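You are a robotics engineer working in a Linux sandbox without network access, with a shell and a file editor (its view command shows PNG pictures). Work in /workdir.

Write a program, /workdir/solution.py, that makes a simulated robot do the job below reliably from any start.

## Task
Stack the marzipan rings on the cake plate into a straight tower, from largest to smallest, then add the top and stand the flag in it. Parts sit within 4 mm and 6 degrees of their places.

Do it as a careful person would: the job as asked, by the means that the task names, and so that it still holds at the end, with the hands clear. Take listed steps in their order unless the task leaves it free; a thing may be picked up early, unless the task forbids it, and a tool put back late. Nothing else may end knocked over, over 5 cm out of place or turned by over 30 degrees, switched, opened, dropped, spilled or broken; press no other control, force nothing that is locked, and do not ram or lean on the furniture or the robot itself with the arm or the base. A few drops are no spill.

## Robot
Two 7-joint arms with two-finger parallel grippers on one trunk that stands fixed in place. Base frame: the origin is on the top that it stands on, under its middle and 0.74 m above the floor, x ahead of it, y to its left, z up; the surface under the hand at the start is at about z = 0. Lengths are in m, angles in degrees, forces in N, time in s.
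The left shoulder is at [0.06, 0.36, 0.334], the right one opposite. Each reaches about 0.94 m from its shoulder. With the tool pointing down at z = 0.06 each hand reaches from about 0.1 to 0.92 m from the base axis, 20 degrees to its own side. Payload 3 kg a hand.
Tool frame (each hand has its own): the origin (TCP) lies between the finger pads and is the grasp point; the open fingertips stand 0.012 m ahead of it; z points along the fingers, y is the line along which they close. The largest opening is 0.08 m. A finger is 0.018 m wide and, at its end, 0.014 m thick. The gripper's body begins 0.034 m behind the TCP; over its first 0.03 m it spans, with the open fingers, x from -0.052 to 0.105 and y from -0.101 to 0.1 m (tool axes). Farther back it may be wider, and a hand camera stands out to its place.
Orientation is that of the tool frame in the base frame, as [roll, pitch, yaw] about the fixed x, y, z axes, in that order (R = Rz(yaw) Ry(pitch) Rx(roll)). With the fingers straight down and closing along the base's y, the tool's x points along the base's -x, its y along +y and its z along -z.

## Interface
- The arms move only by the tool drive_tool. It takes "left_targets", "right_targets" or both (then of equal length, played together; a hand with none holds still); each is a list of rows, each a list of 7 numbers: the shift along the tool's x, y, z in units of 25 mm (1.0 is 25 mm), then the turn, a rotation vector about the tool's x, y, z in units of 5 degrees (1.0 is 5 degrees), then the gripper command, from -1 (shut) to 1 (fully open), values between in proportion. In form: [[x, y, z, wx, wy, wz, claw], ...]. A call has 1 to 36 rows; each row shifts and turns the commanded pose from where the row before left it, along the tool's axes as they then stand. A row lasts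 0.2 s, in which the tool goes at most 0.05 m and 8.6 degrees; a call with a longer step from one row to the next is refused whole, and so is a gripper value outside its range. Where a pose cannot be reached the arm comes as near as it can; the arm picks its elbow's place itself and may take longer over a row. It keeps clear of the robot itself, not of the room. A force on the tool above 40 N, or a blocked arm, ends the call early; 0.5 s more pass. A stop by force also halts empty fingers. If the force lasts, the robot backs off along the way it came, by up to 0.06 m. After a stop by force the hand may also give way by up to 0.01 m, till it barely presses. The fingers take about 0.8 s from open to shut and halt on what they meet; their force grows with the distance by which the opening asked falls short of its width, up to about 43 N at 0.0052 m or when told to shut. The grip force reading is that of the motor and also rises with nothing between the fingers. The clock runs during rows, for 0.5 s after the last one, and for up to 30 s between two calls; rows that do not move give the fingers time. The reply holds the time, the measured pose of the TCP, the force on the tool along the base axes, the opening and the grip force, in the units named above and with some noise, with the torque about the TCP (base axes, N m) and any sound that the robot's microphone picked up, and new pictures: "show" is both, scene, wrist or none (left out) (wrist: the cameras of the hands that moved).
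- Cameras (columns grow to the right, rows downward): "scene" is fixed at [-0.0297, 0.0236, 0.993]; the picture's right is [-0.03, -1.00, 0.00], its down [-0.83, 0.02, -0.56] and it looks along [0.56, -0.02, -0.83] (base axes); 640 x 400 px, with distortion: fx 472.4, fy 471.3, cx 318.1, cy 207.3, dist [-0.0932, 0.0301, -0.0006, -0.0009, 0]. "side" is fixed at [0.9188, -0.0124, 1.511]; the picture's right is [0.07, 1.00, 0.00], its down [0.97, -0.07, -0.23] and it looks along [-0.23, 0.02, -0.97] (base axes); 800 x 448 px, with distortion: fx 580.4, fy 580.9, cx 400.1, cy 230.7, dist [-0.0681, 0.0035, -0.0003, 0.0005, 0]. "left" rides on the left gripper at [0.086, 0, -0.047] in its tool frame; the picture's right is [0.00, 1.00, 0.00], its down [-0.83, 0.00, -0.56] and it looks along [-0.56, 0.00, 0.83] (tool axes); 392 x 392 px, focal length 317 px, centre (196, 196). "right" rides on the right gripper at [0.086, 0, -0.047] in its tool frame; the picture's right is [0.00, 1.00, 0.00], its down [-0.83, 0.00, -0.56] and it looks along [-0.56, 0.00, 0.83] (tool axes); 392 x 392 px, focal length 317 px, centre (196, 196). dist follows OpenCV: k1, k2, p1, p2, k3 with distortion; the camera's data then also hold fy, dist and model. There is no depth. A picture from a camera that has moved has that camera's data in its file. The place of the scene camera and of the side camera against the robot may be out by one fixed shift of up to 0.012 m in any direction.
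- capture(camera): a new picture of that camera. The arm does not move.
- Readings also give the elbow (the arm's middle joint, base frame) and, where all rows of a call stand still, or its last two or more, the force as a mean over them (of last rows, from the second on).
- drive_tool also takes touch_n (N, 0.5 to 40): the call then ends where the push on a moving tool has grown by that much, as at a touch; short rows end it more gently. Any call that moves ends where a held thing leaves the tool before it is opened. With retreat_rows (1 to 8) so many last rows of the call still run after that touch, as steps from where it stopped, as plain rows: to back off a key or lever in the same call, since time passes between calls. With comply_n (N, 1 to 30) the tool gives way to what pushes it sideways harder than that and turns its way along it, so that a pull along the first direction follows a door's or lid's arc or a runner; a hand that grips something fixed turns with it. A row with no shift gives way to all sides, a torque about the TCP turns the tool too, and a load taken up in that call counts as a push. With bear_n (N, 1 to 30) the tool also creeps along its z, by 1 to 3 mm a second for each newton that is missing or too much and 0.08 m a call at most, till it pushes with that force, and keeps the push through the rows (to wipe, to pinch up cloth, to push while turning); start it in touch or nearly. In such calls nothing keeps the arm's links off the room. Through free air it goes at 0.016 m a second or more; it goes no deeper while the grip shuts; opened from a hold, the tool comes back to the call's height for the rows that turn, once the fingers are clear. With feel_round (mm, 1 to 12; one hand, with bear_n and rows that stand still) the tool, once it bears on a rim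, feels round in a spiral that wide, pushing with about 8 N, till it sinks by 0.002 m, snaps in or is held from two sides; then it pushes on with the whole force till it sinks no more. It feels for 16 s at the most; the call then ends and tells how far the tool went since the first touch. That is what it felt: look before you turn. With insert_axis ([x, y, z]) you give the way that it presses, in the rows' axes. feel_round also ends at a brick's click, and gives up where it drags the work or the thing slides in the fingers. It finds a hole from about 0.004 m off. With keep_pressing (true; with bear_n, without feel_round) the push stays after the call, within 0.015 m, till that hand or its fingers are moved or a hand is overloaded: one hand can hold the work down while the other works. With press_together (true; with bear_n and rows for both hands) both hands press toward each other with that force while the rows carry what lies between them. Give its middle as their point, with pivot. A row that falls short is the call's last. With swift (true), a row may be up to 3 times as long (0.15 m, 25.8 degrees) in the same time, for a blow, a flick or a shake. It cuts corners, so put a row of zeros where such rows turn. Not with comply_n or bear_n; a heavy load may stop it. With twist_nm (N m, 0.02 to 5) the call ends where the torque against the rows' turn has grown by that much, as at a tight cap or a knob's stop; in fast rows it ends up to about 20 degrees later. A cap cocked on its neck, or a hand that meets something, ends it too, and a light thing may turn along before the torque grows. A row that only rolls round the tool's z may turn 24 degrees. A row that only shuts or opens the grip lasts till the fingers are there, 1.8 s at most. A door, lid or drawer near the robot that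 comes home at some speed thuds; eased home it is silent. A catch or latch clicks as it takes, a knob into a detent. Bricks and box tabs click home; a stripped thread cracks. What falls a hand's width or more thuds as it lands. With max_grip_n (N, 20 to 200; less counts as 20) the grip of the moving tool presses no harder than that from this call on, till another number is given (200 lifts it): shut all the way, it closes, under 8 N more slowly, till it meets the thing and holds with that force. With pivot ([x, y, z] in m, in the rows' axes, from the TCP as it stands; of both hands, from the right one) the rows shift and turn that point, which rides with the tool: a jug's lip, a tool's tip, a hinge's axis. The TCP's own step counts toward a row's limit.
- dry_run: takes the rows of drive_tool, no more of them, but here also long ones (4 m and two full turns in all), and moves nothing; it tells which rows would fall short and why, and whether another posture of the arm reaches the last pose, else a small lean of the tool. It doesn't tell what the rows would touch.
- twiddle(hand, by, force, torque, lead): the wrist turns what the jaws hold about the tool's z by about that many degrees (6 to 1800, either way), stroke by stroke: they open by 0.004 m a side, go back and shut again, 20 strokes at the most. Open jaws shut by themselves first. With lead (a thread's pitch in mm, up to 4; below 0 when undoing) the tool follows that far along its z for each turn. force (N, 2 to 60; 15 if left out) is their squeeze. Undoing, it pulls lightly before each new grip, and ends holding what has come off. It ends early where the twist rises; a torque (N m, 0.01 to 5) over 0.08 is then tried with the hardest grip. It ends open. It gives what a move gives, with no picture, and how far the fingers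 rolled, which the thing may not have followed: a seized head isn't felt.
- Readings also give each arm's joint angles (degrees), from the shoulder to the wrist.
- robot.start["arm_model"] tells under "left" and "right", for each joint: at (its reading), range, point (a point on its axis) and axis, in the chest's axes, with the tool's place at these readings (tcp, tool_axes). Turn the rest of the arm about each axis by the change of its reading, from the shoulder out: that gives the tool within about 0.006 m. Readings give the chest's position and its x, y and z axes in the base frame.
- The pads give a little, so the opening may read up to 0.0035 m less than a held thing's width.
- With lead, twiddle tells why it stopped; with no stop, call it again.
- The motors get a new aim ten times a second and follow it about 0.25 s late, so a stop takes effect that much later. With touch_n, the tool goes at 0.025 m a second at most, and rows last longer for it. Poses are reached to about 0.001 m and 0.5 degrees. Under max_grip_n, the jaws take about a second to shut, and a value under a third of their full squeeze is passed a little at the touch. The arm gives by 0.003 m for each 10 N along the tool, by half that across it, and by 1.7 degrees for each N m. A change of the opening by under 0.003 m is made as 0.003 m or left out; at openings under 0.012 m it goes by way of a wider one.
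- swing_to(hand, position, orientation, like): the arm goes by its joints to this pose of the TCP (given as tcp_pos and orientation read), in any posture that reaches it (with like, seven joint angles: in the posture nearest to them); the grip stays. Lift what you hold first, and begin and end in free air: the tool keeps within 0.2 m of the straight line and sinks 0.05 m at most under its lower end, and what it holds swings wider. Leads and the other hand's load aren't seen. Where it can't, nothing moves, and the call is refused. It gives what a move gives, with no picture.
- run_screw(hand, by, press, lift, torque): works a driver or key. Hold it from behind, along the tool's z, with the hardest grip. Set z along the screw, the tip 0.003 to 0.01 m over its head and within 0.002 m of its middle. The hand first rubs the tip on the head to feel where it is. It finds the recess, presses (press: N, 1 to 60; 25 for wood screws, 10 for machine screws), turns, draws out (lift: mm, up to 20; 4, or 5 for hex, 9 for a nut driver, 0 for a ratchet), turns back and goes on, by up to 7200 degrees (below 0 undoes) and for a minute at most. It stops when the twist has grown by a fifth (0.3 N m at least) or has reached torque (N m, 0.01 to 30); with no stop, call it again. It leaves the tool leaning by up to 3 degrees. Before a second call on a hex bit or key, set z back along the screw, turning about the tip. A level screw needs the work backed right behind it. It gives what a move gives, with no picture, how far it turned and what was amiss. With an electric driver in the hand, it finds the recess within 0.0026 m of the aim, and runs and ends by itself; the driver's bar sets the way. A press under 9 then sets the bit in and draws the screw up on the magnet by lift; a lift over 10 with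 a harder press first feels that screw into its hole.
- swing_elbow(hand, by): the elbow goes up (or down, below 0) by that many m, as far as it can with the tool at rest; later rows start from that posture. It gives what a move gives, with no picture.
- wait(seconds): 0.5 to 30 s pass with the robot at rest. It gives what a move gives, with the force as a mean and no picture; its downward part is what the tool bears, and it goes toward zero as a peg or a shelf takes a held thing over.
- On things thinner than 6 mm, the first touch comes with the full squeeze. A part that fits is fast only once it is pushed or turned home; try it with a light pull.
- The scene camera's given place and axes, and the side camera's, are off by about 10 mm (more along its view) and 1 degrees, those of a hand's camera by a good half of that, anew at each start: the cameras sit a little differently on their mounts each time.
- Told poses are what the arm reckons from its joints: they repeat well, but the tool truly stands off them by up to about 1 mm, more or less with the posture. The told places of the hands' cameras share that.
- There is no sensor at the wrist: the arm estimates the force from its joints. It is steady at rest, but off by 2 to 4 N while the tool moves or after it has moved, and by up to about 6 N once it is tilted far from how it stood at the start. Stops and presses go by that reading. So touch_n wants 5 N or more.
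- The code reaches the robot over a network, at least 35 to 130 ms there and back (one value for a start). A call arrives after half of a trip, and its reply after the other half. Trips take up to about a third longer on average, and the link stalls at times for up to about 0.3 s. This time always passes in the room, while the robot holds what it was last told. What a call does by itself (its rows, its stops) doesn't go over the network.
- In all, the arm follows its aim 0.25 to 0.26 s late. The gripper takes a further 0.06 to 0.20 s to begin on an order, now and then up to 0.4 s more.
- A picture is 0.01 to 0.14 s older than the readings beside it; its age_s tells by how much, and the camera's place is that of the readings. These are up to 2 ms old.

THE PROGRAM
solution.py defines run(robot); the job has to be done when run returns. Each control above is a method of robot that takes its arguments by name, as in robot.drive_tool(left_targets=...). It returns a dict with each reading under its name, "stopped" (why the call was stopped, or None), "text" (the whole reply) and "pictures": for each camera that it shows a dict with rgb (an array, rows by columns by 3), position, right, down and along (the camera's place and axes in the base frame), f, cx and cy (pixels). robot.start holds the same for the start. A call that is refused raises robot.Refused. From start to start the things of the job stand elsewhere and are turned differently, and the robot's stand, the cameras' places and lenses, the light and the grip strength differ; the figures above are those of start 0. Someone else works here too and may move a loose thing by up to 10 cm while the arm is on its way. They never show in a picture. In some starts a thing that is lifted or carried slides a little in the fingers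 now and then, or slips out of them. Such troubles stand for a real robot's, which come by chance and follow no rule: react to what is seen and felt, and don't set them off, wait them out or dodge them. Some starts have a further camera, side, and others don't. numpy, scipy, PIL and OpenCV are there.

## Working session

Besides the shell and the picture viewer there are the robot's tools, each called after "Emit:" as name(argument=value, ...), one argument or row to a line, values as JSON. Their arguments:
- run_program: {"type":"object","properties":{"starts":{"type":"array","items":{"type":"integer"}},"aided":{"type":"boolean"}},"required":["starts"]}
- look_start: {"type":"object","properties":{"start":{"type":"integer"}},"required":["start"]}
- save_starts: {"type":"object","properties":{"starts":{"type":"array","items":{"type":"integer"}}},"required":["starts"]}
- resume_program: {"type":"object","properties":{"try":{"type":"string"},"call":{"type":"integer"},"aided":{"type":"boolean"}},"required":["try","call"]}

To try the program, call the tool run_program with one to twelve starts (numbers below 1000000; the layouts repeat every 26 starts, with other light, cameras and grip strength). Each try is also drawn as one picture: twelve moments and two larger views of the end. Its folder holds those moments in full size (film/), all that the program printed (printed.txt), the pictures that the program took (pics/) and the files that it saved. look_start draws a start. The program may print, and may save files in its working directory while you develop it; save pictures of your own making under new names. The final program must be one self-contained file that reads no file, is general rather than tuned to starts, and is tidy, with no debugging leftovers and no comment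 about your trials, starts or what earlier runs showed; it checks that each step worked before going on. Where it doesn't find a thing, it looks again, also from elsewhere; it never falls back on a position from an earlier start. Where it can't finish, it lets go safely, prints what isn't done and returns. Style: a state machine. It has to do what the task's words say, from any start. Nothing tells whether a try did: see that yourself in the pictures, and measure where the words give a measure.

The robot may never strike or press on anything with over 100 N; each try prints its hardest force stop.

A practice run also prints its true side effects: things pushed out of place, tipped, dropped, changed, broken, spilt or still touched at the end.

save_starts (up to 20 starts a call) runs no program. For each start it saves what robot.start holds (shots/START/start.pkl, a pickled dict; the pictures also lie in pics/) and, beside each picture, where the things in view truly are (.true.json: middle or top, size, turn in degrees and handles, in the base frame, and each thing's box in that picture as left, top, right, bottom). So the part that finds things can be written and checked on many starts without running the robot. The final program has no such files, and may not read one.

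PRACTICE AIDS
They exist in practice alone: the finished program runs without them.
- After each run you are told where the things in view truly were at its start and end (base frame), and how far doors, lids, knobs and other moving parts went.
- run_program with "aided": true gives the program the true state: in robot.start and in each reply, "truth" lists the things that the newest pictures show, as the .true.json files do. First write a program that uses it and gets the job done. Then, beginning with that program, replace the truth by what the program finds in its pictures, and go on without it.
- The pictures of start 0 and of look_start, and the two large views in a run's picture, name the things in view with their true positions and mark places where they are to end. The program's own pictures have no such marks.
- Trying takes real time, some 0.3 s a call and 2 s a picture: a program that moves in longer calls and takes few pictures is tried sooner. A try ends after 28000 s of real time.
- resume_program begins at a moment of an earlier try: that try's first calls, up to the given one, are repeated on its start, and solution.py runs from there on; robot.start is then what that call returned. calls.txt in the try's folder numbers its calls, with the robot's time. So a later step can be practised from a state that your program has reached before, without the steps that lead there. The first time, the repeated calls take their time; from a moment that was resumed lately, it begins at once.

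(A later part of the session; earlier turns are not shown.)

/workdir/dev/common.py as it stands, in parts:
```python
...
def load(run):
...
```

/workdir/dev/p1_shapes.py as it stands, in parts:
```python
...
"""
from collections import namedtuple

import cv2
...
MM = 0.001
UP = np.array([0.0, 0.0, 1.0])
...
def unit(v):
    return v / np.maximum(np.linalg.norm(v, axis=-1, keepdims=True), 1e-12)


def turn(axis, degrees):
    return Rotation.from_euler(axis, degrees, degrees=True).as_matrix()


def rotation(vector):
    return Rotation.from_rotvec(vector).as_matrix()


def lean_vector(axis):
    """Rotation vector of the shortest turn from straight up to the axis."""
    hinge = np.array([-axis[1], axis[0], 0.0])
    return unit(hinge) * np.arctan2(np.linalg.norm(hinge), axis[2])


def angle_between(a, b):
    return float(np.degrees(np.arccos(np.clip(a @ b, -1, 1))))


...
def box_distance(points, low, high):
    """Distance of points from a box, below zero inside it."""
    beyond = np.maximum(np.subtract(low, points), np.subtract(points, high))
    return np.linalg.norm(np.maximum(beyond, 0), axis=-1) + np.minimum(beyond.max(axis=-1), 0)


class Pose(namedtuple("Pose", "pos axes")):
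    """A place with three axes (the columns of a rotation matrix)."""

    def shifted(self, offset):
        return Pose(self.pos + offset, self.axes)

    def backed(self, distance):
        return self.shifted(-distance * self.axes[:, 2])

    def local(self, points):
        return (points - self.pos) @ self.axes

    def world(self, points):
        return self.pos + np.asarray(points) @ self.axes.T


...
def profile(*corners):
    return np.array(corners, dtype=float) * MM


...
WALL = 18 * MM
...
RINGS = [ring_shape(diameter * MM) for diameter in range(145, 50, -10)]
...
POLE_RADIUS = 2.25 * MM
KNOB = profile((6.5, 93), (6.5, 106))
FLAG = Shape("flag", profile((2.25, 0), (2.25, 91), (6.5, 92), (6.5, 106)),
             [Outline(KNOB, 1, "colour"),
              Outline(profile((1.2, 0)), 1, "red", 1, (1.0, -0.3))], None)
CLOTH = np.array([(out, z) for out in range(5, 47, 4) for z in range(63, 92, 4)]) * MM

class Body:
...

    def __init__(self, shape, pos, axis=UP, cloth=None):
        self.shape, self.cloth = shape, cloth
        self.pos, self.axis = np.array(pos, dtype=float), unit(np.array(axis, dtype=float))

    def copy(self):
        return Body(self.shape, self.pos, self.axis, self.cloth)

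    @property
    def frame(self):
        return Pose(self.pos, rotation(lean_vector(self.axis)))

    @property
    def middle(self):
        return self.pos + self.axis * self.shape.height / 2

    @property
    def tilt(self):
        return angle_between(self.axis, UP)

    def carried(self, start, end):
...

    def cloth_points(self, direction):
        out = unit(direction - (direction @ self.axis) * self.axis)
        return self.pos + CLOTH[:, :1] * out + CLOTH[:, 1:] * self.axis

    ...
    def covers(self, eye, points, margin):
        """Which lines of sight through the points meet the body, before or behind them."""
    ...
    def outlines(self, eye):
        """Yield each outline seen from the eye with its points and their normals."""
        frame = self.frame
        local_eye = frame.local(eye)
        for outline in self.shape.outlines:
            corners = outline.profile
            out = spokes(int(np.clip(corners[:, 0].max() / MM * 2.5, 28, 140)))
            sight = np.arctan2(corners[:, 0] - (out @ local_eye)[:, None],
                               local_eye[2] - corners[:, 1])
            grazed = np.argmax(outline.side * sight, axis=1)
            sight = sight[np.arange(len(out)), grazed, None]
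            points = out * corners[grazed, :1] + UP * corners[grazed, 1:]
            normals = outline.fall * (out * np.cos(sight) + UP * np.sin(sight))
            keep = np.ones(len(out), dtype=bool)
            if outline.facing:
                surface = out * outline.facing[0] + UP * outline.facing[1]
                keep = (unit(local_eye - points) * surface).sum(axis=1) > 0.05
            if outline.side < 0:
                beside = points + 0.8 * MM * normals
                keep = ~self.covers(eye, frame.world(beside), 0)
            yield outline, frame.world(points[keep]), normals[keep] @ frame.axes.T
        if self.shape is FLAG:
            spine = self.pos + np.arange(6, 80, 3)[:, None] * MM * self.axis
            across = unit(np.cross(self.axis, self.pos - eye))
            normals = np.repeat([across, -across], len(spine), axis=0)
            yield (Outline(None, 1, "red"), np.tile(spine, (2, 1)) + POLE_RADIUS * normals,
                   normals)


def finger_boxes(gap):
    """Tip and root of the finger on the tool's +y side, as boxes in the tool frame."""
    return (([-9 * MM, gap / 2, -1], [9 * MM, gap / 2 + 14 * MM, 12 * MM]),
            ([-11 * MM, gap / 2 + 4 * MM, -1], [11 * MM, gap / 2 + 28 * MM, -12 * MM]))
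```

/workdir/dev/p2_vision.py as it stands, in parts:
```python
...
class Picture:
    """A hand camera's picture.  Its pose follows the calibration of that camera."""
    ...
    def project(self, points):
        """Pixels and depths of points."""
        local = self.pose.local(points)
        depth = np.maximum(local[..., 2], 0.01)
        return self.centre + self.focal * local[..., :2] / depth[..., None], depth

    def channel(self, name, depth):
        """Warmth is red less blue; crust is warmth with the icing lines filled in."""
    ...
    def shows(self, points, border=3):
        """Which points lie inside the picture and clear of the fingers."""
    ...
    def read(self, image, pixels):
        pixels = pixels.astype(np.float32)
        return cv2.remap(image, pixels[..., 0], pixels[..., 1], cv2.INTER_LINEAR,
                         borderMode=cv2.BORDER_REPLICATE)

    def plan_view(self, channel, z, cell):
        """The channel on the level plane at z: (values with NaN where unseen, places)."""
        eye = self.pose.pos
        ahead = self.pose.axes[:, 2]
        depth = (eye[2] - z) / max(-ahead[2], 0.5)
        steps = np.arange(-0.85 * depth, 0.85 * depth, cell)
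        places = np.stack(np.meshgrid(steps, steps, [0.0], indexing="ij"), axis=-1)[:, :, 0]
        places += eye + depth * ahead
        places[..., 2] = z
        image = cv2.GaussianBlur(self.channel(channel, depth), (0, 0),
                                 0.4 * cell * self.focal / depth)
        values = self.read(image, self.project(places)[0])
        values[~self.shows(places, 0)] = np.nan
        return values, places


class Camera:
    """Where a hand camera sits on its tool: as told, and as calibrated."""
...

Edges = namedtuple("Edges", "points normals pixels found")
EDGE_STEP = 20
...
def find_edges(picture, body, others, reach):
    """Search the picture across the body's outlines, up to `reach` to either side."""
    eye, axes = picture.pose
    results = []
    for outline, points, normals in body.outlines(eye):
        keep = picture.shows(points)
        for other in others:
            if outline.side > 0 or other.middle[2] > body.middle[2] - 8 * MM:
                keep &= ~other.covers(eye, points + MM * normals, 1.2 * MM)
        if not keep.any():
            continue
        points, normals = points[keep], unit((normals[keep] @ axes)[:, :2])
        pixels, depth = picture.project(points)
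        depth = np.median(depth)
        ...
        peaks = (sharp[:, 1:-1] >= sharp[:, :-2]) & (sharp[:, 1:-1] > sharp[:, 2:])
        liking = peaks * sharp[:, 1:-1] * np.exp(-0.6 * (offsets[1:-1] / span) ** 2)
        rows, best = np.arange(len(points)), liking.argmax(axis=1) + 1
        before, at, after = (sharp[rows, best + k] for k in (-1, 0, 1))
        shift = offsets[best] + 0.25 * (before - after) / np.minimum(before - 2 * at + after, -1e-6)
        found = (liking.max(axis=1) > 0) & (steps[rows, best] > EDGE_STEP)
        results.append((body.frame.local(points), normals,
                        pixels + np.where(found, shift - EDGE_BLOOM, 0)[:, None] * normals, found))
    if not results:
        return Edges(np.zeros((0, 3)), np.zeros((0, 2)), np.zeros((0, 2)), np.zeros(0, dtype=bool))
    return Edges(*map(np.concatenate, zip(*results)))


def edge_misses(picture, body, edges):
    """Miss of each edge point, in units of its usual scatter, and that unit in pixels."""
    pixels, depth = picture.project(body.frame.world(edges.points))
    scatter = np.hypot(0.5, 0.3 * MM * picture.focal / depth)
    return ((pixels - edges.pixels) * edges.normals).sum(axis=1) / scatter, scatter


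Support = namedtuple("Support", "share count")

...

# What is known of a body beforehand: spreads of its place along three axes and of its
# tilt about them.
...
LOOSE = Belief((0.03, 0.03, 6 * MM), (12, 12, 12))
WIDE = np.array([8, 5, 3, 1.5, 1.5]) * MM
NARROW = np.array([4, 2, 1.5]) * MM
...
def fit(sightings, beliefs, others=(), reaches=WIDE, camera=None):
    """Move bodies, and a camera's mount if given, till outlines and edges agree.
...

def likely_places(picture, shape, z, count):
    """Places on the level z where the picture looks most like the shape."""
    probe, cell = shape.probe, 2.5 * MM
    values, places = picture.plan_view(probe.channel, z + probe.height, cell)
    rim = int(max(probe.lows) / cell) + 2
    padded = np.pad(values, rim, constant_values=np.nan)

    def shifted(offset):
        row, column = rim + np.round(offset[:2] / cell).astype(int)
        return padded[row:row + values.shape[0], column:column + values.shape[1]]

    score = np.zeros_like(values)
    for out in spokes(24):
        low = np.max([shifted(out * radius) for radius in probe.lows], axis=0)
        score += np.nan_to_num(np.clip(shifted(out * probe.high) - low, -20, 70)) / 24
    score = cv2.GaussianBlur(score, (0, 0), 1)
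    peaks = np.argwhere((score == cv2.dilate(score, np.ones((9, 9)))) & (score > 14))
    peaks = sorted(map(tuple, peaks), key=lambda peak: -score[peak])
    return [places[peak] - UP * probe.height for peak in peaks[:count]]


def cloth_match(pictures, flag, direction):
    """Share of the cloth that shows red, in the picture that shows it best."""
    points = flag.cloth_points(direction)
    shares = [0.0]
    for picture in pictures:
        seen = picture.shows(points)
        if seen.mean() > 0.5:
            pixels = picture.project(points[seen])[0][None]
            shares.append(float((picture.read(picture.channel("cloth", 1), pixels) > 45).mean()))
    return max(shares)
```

```bash
cd /workdir; python3 - <<'E'
s=open('dev/p1_shapes.py').read()
s=s.replace("KNOB = profile((6.5, 93), (6.5, 106))","KNOB = profile((6.15, 96), (6.15, 106))")
s=s.replace("profile((2.25, 0), (2.25, 91), (6.5, 92), (6.5, 106))","profile((2.25, 0), (2.25, 95), (6.15, 96), (6.15, 106))")
s=s.replace("range(5, 47, 4) for z in range(63, 92, 4)","range(6, 47, 4) for z in range(57, 90, 4)")
s=s.replace("np.arange(6, 80, 3)","np.arange(6, 56, 2)")
s=s.replace("gap / 2, -1]","gap / 2, -0.06]").replace("gap / 2 + 4 * MM, -1]","gap / 2 + 4 * MM, -0.06]")
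s=s.replace("from collections import namedtuple\n","from collections import Counter, namedtuple\nfrom itertools import product\n")
s=s.replace('''class Pose(namedtuple''','''def box_corners(low, high):
    return np.array(list(product(*zip(low, high))))


def apart(a, b):
    """Level distance between two places."""
    return float(np.linalg.norm((a - b)[:2]))


class Pose(namedtuple''')
s=s.replace('''    def cloth_points(self''','''    @property
    def lowest(self):
        return self.pos[2] - self.shape.radius * np.sin(np.radians(self.tilt))

    def cloth_points(self''')
open('dev/p1_shapes.py','w').write(s)

s=open('dev/p2_vision.py').read()
s=s.replace('Edges = namedtuple("Edges", "points normals pixels found")','Edges = namedtuple("Edges", "points normals pixels found seen")')
s=s.replace("    results = []\n    for outline, points, normals in body.outlines(eye):\n","    results = [(np.zeros((0, 3)), np.zeros((0, 2)), np.zeros((0, 2)), np.zeros(0, dtype=bool))]\n    total = 0\n    for outline, points, normals in body.outlines(eye):\n        total += len(points)\n")
a=s.index("    if not results:"); b=s.index("def edge_misses")
s=s[:a]+'''    points, normals, pixels, found = map(np.concatenate, zip(*results))
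    return Edges(points, normals, pixels, found, len(points) / total)


'''+s[b:]
a=s.index("Support = namedtuple"); b=s.index("# What is known of a body")
s=s[:a]+'''class Match(namedtuple("Match", "body share seen")):
    """`seen` is how much of the outline was in view, `share` how much of that was there."""

    def good(self, seen=0.35):
        return self.seen >= seen and self.share >= 0.65


def compare(pictures, body, others):
    hits, seen = [], 0
    for picture in pictures:
        edges = find_edges(picture, body, others, 1.5 * MM)
        hits.extend(edges.found & (np.abs(edge_misses(picture, body, edges)[0]) < 2.2))
        seen += edges.seen
    return Match(body, sum(hits) / max(len(hits), 1), seen)


'''+s[b:]
s=s.replace('''def likely_places''','''def match(pictures, guess, belief, others, reaches=WIDE):
    body = guess.copy()
    fit([(picture, body) for picture in pictures], {body: belief}, others, reaches)
    return compare(pictures, body, others)


def likely_places''')
s=s.replace("WIDE = np.array","WIDEST = np.array([16, 12, 8, 5, 3, 1.5, 1.5]) * MM\nWIDE = np.array")
a=s.index("def cloth_match")
s=s[:a]+'''def cloth_share(pictures, flag, direction):
    """Share of a cloth flying in this direction that shows red in the pictures."""
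    points = flag.cloth_points(direction)
    red = []
    for picture in pictures:
        pixels = picture.project(points)[0][None]
        values = picture.read(picture.channel("cloth", 1), pixels)[0]
        red.extend(values[picture.shows(points)] > 40)
    return sum(red) / max(len(red), len(points))


BOARD_HEIGHT = 11.2 * MM
# The board's corners, measured from the flag holder, which is a part of it.
BOARD = (np.array([-0.295, -0.481]), np.array([0.045, 0.379]))


def board_contrast(picture, board):
    """How clearly the picture shows the edges of a dark board at this pose."""
    corners = np.column_stack([box_corners(*BOARD)[[0, 1, 3, 2]], np.zeros(4)])
    sides = np.roll(corners, -1, axis=0) - corners
    rim = corners + np.linspace(0.05, 0.95, 25)[:, None, None] * sides
    outward = 9 * MM * unit(np.cross(UP, sides))
    inside, outside = (board.world(rim + k * outward).reshape(-1, 3) for k in (-1, 1))
    inner, outer = (picture.read(picture.rgb, picture.project(points)[0][None])[0]
                    for points in (inside, outside))
    steps = np.minimum(np.linalg.norm(outer - inner, axis=1), 60)
    steps = steps[picture.shows(inside) & picture.shows(outside)]
    return steps.sum() / max(len(steps), 30)


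'''
open('dev/p2_vision.py','w').write(s)
E
cat > dev/p3_motion.py <<'E'
# -------------------------------------------------------------------- motion

DOWN = np.diag([-1.0, 1.0, -1.0])
TOOL = Pose(np.zeros(3), np.eye(3))
OPEN = 0.08
PALM = ([-0.055, -0.102, -0.2], [0.107, 0.102, -0.034])
ARM_RADIUS = 0.065
MAX_ROWS = 36


class Setback(Exception):
    """A step did not work; the job takes stock and tries again."""


def attitude(yaw, pitch=0.0):
    """Tool axes, fingers down.  A pitch above zero raises the camera's side."""
    return turn("z", yaw) @ DOWN @ turn("y", pitch)


class Room:
    """What a hand has to keep clear of: parts, the ground and the leaflet.

    The leaflet leans back from behind the board, so all that strip is kept clear.
    """

    def __init__(self, bodies, board):
        self.points = np.concatenate([np.zeros((0, 3))] + [body.points() for body in bodies])
        self.board = board

    def ground_gap(self, points):
        over_board = True
        if self.board:
            over_board = box_distance(self.board.local(points)[:, :2], *BOARD) < 6 * MM
        return (points[:, 2] - over_board * BOARD_HEIGHT).min()

    def leaflet_gap(self, points):
        if not self.board:
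            return np.inf
        x, y, z = self.board.local(points).T
        face = 0.9 * (x - BOARD[0][0] + 0.015 + 0.45 * z)
        beside = np.abs(y - np.mean(BOARD, axis=0)[1]) - 0.32
        return np.maximum.reduce([face, beside, z - 0.26]).min()

    def clearance(self, hand, pose, opening, load=None):
        """The least gap between these and the arm, the hand or the load in its fingers."""
        local = pose.local(self.points)
        local = local[np.abs(local[:, :2]).max(axis=1) < 0.2]
        mirrored = np.column_stack([local[:, 0], np.abs(local[:, 1]), local[:, 2]])
        gaps = [box_distance(mirrored, *box).min(initial=1) for box in finger_boxes(opening)]
        palm = pose.world(box_corners(*PALM))
        gaps += [box_distance(local, *PALM).min(initial=1) - 4 * MM,
                 self.ground_gap(palm) - 4 * MM, self.leaflet_gap(palm)]
        arm = hand.forearm(pose)
        tall = self.points[self.points[:, 2] > 0.08]
        gaps += [np.linalg.norm(tall[:, None] - arm, axis=-1).min(initial=1) - ARM_RADIUS,
                 self.leaflet_gap(arm) - ARM_RADIUS]
        if load:
            points = load.points()
            box = points.min(axis=0), points.max(axis=0)
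            gaps += [box_distance(local, *box).min(initial=1),
                     self.leaflet_gap(pose.world(box_corners(*box)))]
        return min(gaps)

    def route(self, hand, goal, opening, load):
        """The lowest way to the goal that keeps well clear: straight, or up, across and down."""
        ends = [(pose, self.clearance(hand, pose, opening, load)) for pose in (hand.pose, goal)]

        def slack(pose):
            wanted = min(gap - 2 * MM + 0.3 * (apart(pose.pos, end.pos)
                                               + 0.1 * np.linalg.norm(pose.axes - end.axes))
                         for end, gap in ends)
            return self.clearance(hand, pose, opening, load) - min(wanted, 0.02)

        ways = [[goal]]
        for height in np.arange(min(hand.pose.pos[2], goal.pos[2]) + 0.03, 0.46, 0.03):
            ways.append([hand.within_reach(end.shifted(UP * (height - end.pos[2])))
                         for end, _ in ends if end.pos[2] < height] + [goal])
        for way in ways:
            if all(slack(pose) >= 0 for leg in zip([hand.pose] + way, way)
                   for pose in hand.between(*leg, np.linspace(0, 1, hand.steps(*leg, 0.02) + 1))):
                return way
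        raise Setback("there is no clear way")


class Hand:
    REACH = 0.695
    MAX_TWIST = 125

    def __init__(self, robot, name):
        self.robot, self.name = robot, name
        self.side = 1 if name == "left" else -1
        self.shoulder = np.add(robot.start["chest position"],
                               robot.start["arm_model"][name]["point"][1])
        self.rest = Pose(self.shoulder + [0.6, 0.1 * self.side, 0.0], attitude(0))
        self.note(robot.start)
        self.opening = OPEN
        self.camera = Camera(self.pose, robot.start["pictures"][name])

    def note(self, reply):
        axes = Rotation.from_euler("xyz", reply[f"{self.name}_orientation"], degrees=True)
        self.pose = Pose(np.array(reply[f"{self.name}_tcp_pos"]), axes.as_matrix())
        self.gap = reply[f"{self.name}_finger_gap"]
        self.squeeze = reply[f"{self.name}_grasp_force"]
        self.joints = reply[f"{self.name}_joint angles"]

    @property
    def holding(self):
        return self.squeeze > 1 and self.gap > max(self.opening + 0.5 * MM, 3 * MM)

    @property
    def contorted(self):
        return abs(self.joints[2]) > 50

    def forearm(self, pose):
        """Points along the arm: behind the hand, the wrist, then up the forearm."""
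        axis = pose.axes[:, 2]
        flange = pose.pos - 0.207 * axis
        back = self.shoulder - flange
        wrist = flange + 0.088 * unit(back - (back @ axis) * axis)
        to_elbow = unit(unit(self.shoulder - wrist) + 0.3 * UP)
        return np.array([flange] + [wrist + length * to_elbow for length in (0, 0.07, 0.14)])

    def stretch(self, pose):
        return np.linalg.norm(self.forearm(pose)[1] - self.shoulder)

    def easy_yaw(self, place):
        """The yaw at which the last joint is in the middle of its range."""
        x, y, _ = place - self.shoulder
        return np.degrees(np.arctan2(y, x)) - 45 * self.side

    def twist(self, pose):
        level = rotation(-lean_vector(-pose.axes[:, 2])) @ pose.axes @ DOWN
        yaw = np.degrees(np.arctan2(level[1, 0], level[0, 0]))
        return (yaw - self.easy_yaw(pose.pos) + 180) % 360 - 180

    def yaw(self, pose):
        return self.easy_yaw(pose.pos) + self.twist(pose)

    def reaches(self, pose):
        return 0.28 < self.stretch(pose) < self.REACH and abs(self.twist(pose)) < self.MAX_TWIST

    def within_reach(self, pose):
        while self.stretch(pose) > self.REACH:
            pose = pose.shifted(5 * MM * unit((self.shoulder - pose.pos) * [1, 1, 0]))
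        return pose

    def facing(self, target, distance, axes):
        """The pose with these axes from which the camera looks straight at the target."""
        mount = self.camera.told
        return Pose(target - axes @ (mount.pos + distance * mount.axes[:, 2]), axes)

    def steps(self, start, goal, pace):
        """Rows needed from pose to pose."""
        lean = angle_between(start.axes[:, 2], goal.axes[:, 2])
        swing = lean + abs(self.yaw(goal) - self.yaw(start))
        return int(max(np.linalg.norm(goal.pos - start.pos) / pace, swing / 7.5)) + 1

    def between(self, start, goal, shares):
        """Poses part of the way along, turning the way round that the last joint allows."""
        first, last = (np.concatenate([pose.pos, lean_vector(-pose.axes[:, 2]), [self.yaw(pose)]])
                       for pose in (start, goal))
        for share in shares:
            mix = first + share * (last - first)
            yield Pose(mix[:3], rotation(mix[3:6]) @ attitude(mix[6]))

    def move(self, way, pace=0.045, touch=None, look=False):
        """Go through the poses; return the picture from the end if asked to look.

        With `touch` the move is slow and ends early at that force.
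        """
        poses = [self.pose]
        for goal in way:
            if touch:
                lengths = [1] * self.steps(poses[-1], goal, 4.5 * MM)
            else:
                lengths = [0.4] + [1] * (self.steps(poses[-1], goal, pace) - 1) + [0.5, 0.15]
            poses += self.between(poses[-1], goal, np.cumsum(lengths) / sum(lengths))
        rows = [[*a.local(b.pos) / 0.025,
                 *Rotation.from_matrix(a.axes.T @ b.axes).as_rotvec(degrees=True) / 5]
                for a, b in zip(poses, poses[1:] + poses[-1:])]
        was_holding = self.holding
        reply = self.drive(rows, look, **({"touch_n": touch} if touch else {}))
        if was_holding and not self.holding:
            raise Setback("it slipped out of the fingers")
        if not touch and np.linalg.norm(self.pose.pos - way[-1].pos) > 8 * MM:
            raise Setback(f"the {self.name} hand fell short: {reply['stopped']}")
        if look:
            shots = reply["pictures"] or self.robot.capture(camera=self.name)["pictures"]
            return Picture(self.camera, shots[self.name], self.pose.pos, self.gap)
        return None

    def set_fingers(self, opening):
        self.opening = opening
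        self.drive([[0] * 6] * 3, False, max_grip_n=20)

    def drive(self, rows, look, **options):
        rows = [[float(value) for value in (*row, 2 * self.opening / OPEN - 1)] for row in rows]
        while True:
            chunk, rows = rows[:MAX_ROWS], rows[MAX_ROWS:]
            reply = self.robot.drive_tool(**{f"{self.name}_targets": chunk}, **options,
                                          show="wrist" if look and not rows else "none")
            self.note(reply)
            if reply["stopped"] or not rows:
                return reply

    def straighten(self):
        """Bring the elbow back up, with the hand at its place of rest."""
        self.note(self.robot.swing_to(hand=self.name, position=self.rest.pos.tolist(),
                                      orientation=[180, 0, 180], like=[0, 20, 0, 110, 0, 50, 0]))


E
cat > dev/p4_grips.py <<'E'
# --------------------------------------------------------------------- grips

# Marzipan dents from about 7 N on, so the fingers close only `squeeze` past its width.
# `radius` is where the fingers hold a ring's wall, or 0 to hold the part across.
# `tips` is the height of the fingertips above the part's underside.
Hold = namedtuple("Hold", "radius width squeeze opening tips")
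Grip = namedtuple("Grip", "hand pose opening")
APPROACH = 0.045
# The fingers that hold the first ring stand over the plate's rim, so they hold it
# higher up and let it go just above the plate's floor.
RIM_LIFT = 4 * MM


def hold_for(shape):
    width = 2 * shape.radius
    if shape is FLAG:
        return Hold(0, width, width, 0.032, 90 * MM)
    if width > 0.07:
        return Hold(shape.radius - WALL / 2, WALL, 2.8 * MM, 0.034,
                    5 * MM if shape is RINGS[0] else 3 * MM)
    return Hold(0, width, 4.5 * MM, min(width + 0.018, OPEN), 3 * MM)


def fingertips(pose, opening):
    tips = box_corners(*finger_boxes(opening)[0])
    return pose.world(np.concatenate([tips, tips * [1, -1, 1]]))


def strain(hand, pose):
    """Cost of a pose for the arm: it likes a middling twist and some reach to spare."""
    return (hand.twist(pose) / 100) ** 2 + max(hand.stretch(pose) - 0.64, 0) / 0.05


def crowding(clearance):
    return np.inf if clearance < 0.5 * MM else max(0.016 - clearance, 0) ** 2 / 0.007 ** 2


def cheapest(options, further_cost):
    """The best of (cost, option) pairs; the further cost is worked out only where it matters."""
    least, best = np.inf, None
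    for cost, option in sorted(options, key=lambda pair: pair[0]):
        if cost >= least:
            break
        cost += further_cost(option)
        if cost < least:
            least, best = cost, option
    return best


def plan_grip(part, hands, room):
    """The best way to take the part, with the fingers square to it and clear of the rest."""
    hold, frame = hold_for(part.shape), part.frame
    options = []
    for yaw, pitch, side in product(range(0, 360, 15), (0, -12, 15, 28),
                                    (1, -1) if hold.radius else (0,)):
        axes = frame.axes @ attitude(yaw, pitch)
        ahead = 12 * MM * np.cos(np.radians(pitch)) + 9 * MM * np.sin(np.radians(abs(pitch)))
        pose = Pose(part.pos + (hold.tips + ahead) * part.axis + side * hold.radius * axes[:, 1],
                    axes)
        rise = max(1.5 * MM - room.ground_gap(fingertips(pose, hold.opening)), 0)
        if rise > 4.5 * MM:
            continue
        pose = pose.shifted(rise * part.axis)
        cost = abs(pitch) / 10 + rise / (1.5 * MM)
        if part.cloth is not None:
            cost += abs(part.cloth @ axes[:, 1]) + 0.5 * (part.cloth @ axes[:, 0] > 0)
        for hand in hands:
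            if hand.reaches(pose) and hand.reaches(pose.backed(APPROACH)):
                across = max(-hand.side * part.pos[1], 0) / 0.05
                options.append((cost + across + strain(hand, pose), Grip(hand, pose, hold.opening)))
    grip = cheapest(options, lambda grip: crowding(room.clearance(*grip)))
    if not grip:
        raise Setback("there is no room to take it")
    return grip


def placing_pose(load, seat, yaw):
    """The tool pose that puts the load (a body in the tool frame) upright on the seat."""
    axes = turn("z", yaw) @ rotation(-lean_vector(DOWN @ load.axis)) @ DOWN
    return Pose(seat - axes @ load.pos, axes)


def plan_placing(hand, load, seat, room):
    """The best yaw for setting the load down."""
    options = []
    for yaw in range(0, 360, 15):
        pose = placing_pose(load, seat, yaw)
        if hand.reaches(pose) and hand.reaches(pose.shifted(0.07 * UP)):
            swing = abs(hand.yaw(pose) - hand.yaw(hand.pose))
            options.append((strain(hand, pose) + swing / 90, yaw))
    yaw = cheapest(options, lambda yaw: crowding(
        room.clearance(hand, placing_pose(load, seat, yaw), hand.gap + 0.012) - 5 * MM))
    if yaw is None:
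        raise Setback("there is no room to set it down")
    return yaw


def plan_view(hand, target, distance, yaw, pitch, room, screens):
    """A pose near the one asked for from which the target is seen free of the screens."""
    options = []
    for turned, tipped, farther in product(range(-180, 180, 20), (0, -12, 15, -30), (1, 1.3, 1.7)):
        pose = hand.facing(target, distance * farther, attitude(yaw + turned, pitch + tipped))
        if pitch + tipped > -20 and hand.reaches(pose):
            swing = abs(hand.yaw(pose) - yaw)
            options.append((swing / 60 + abs(tipped) / 15 + 3 * (farther - 1), pose))

    def hindrance(pose):
        eye = pose.world(hand.camera.told.pos)
        hidden = any(screen.covers(eye, target[None], 0.025)[0] for screen in screens)
        return 3 * hidden + crowding(room.clearance(hand, pose, OPEN) - 0.01)

    pose = cheapest(options, hindrance)
    if not pose:
        raise Setback("there is no room to look")
    return pose


E
sed -i 's/def plan_view(self, channel/def from_above(self, channel/; s/picture.plan_view(/picture.from_above(/' dev/p2_vision.py
```

```text
(no output)
```

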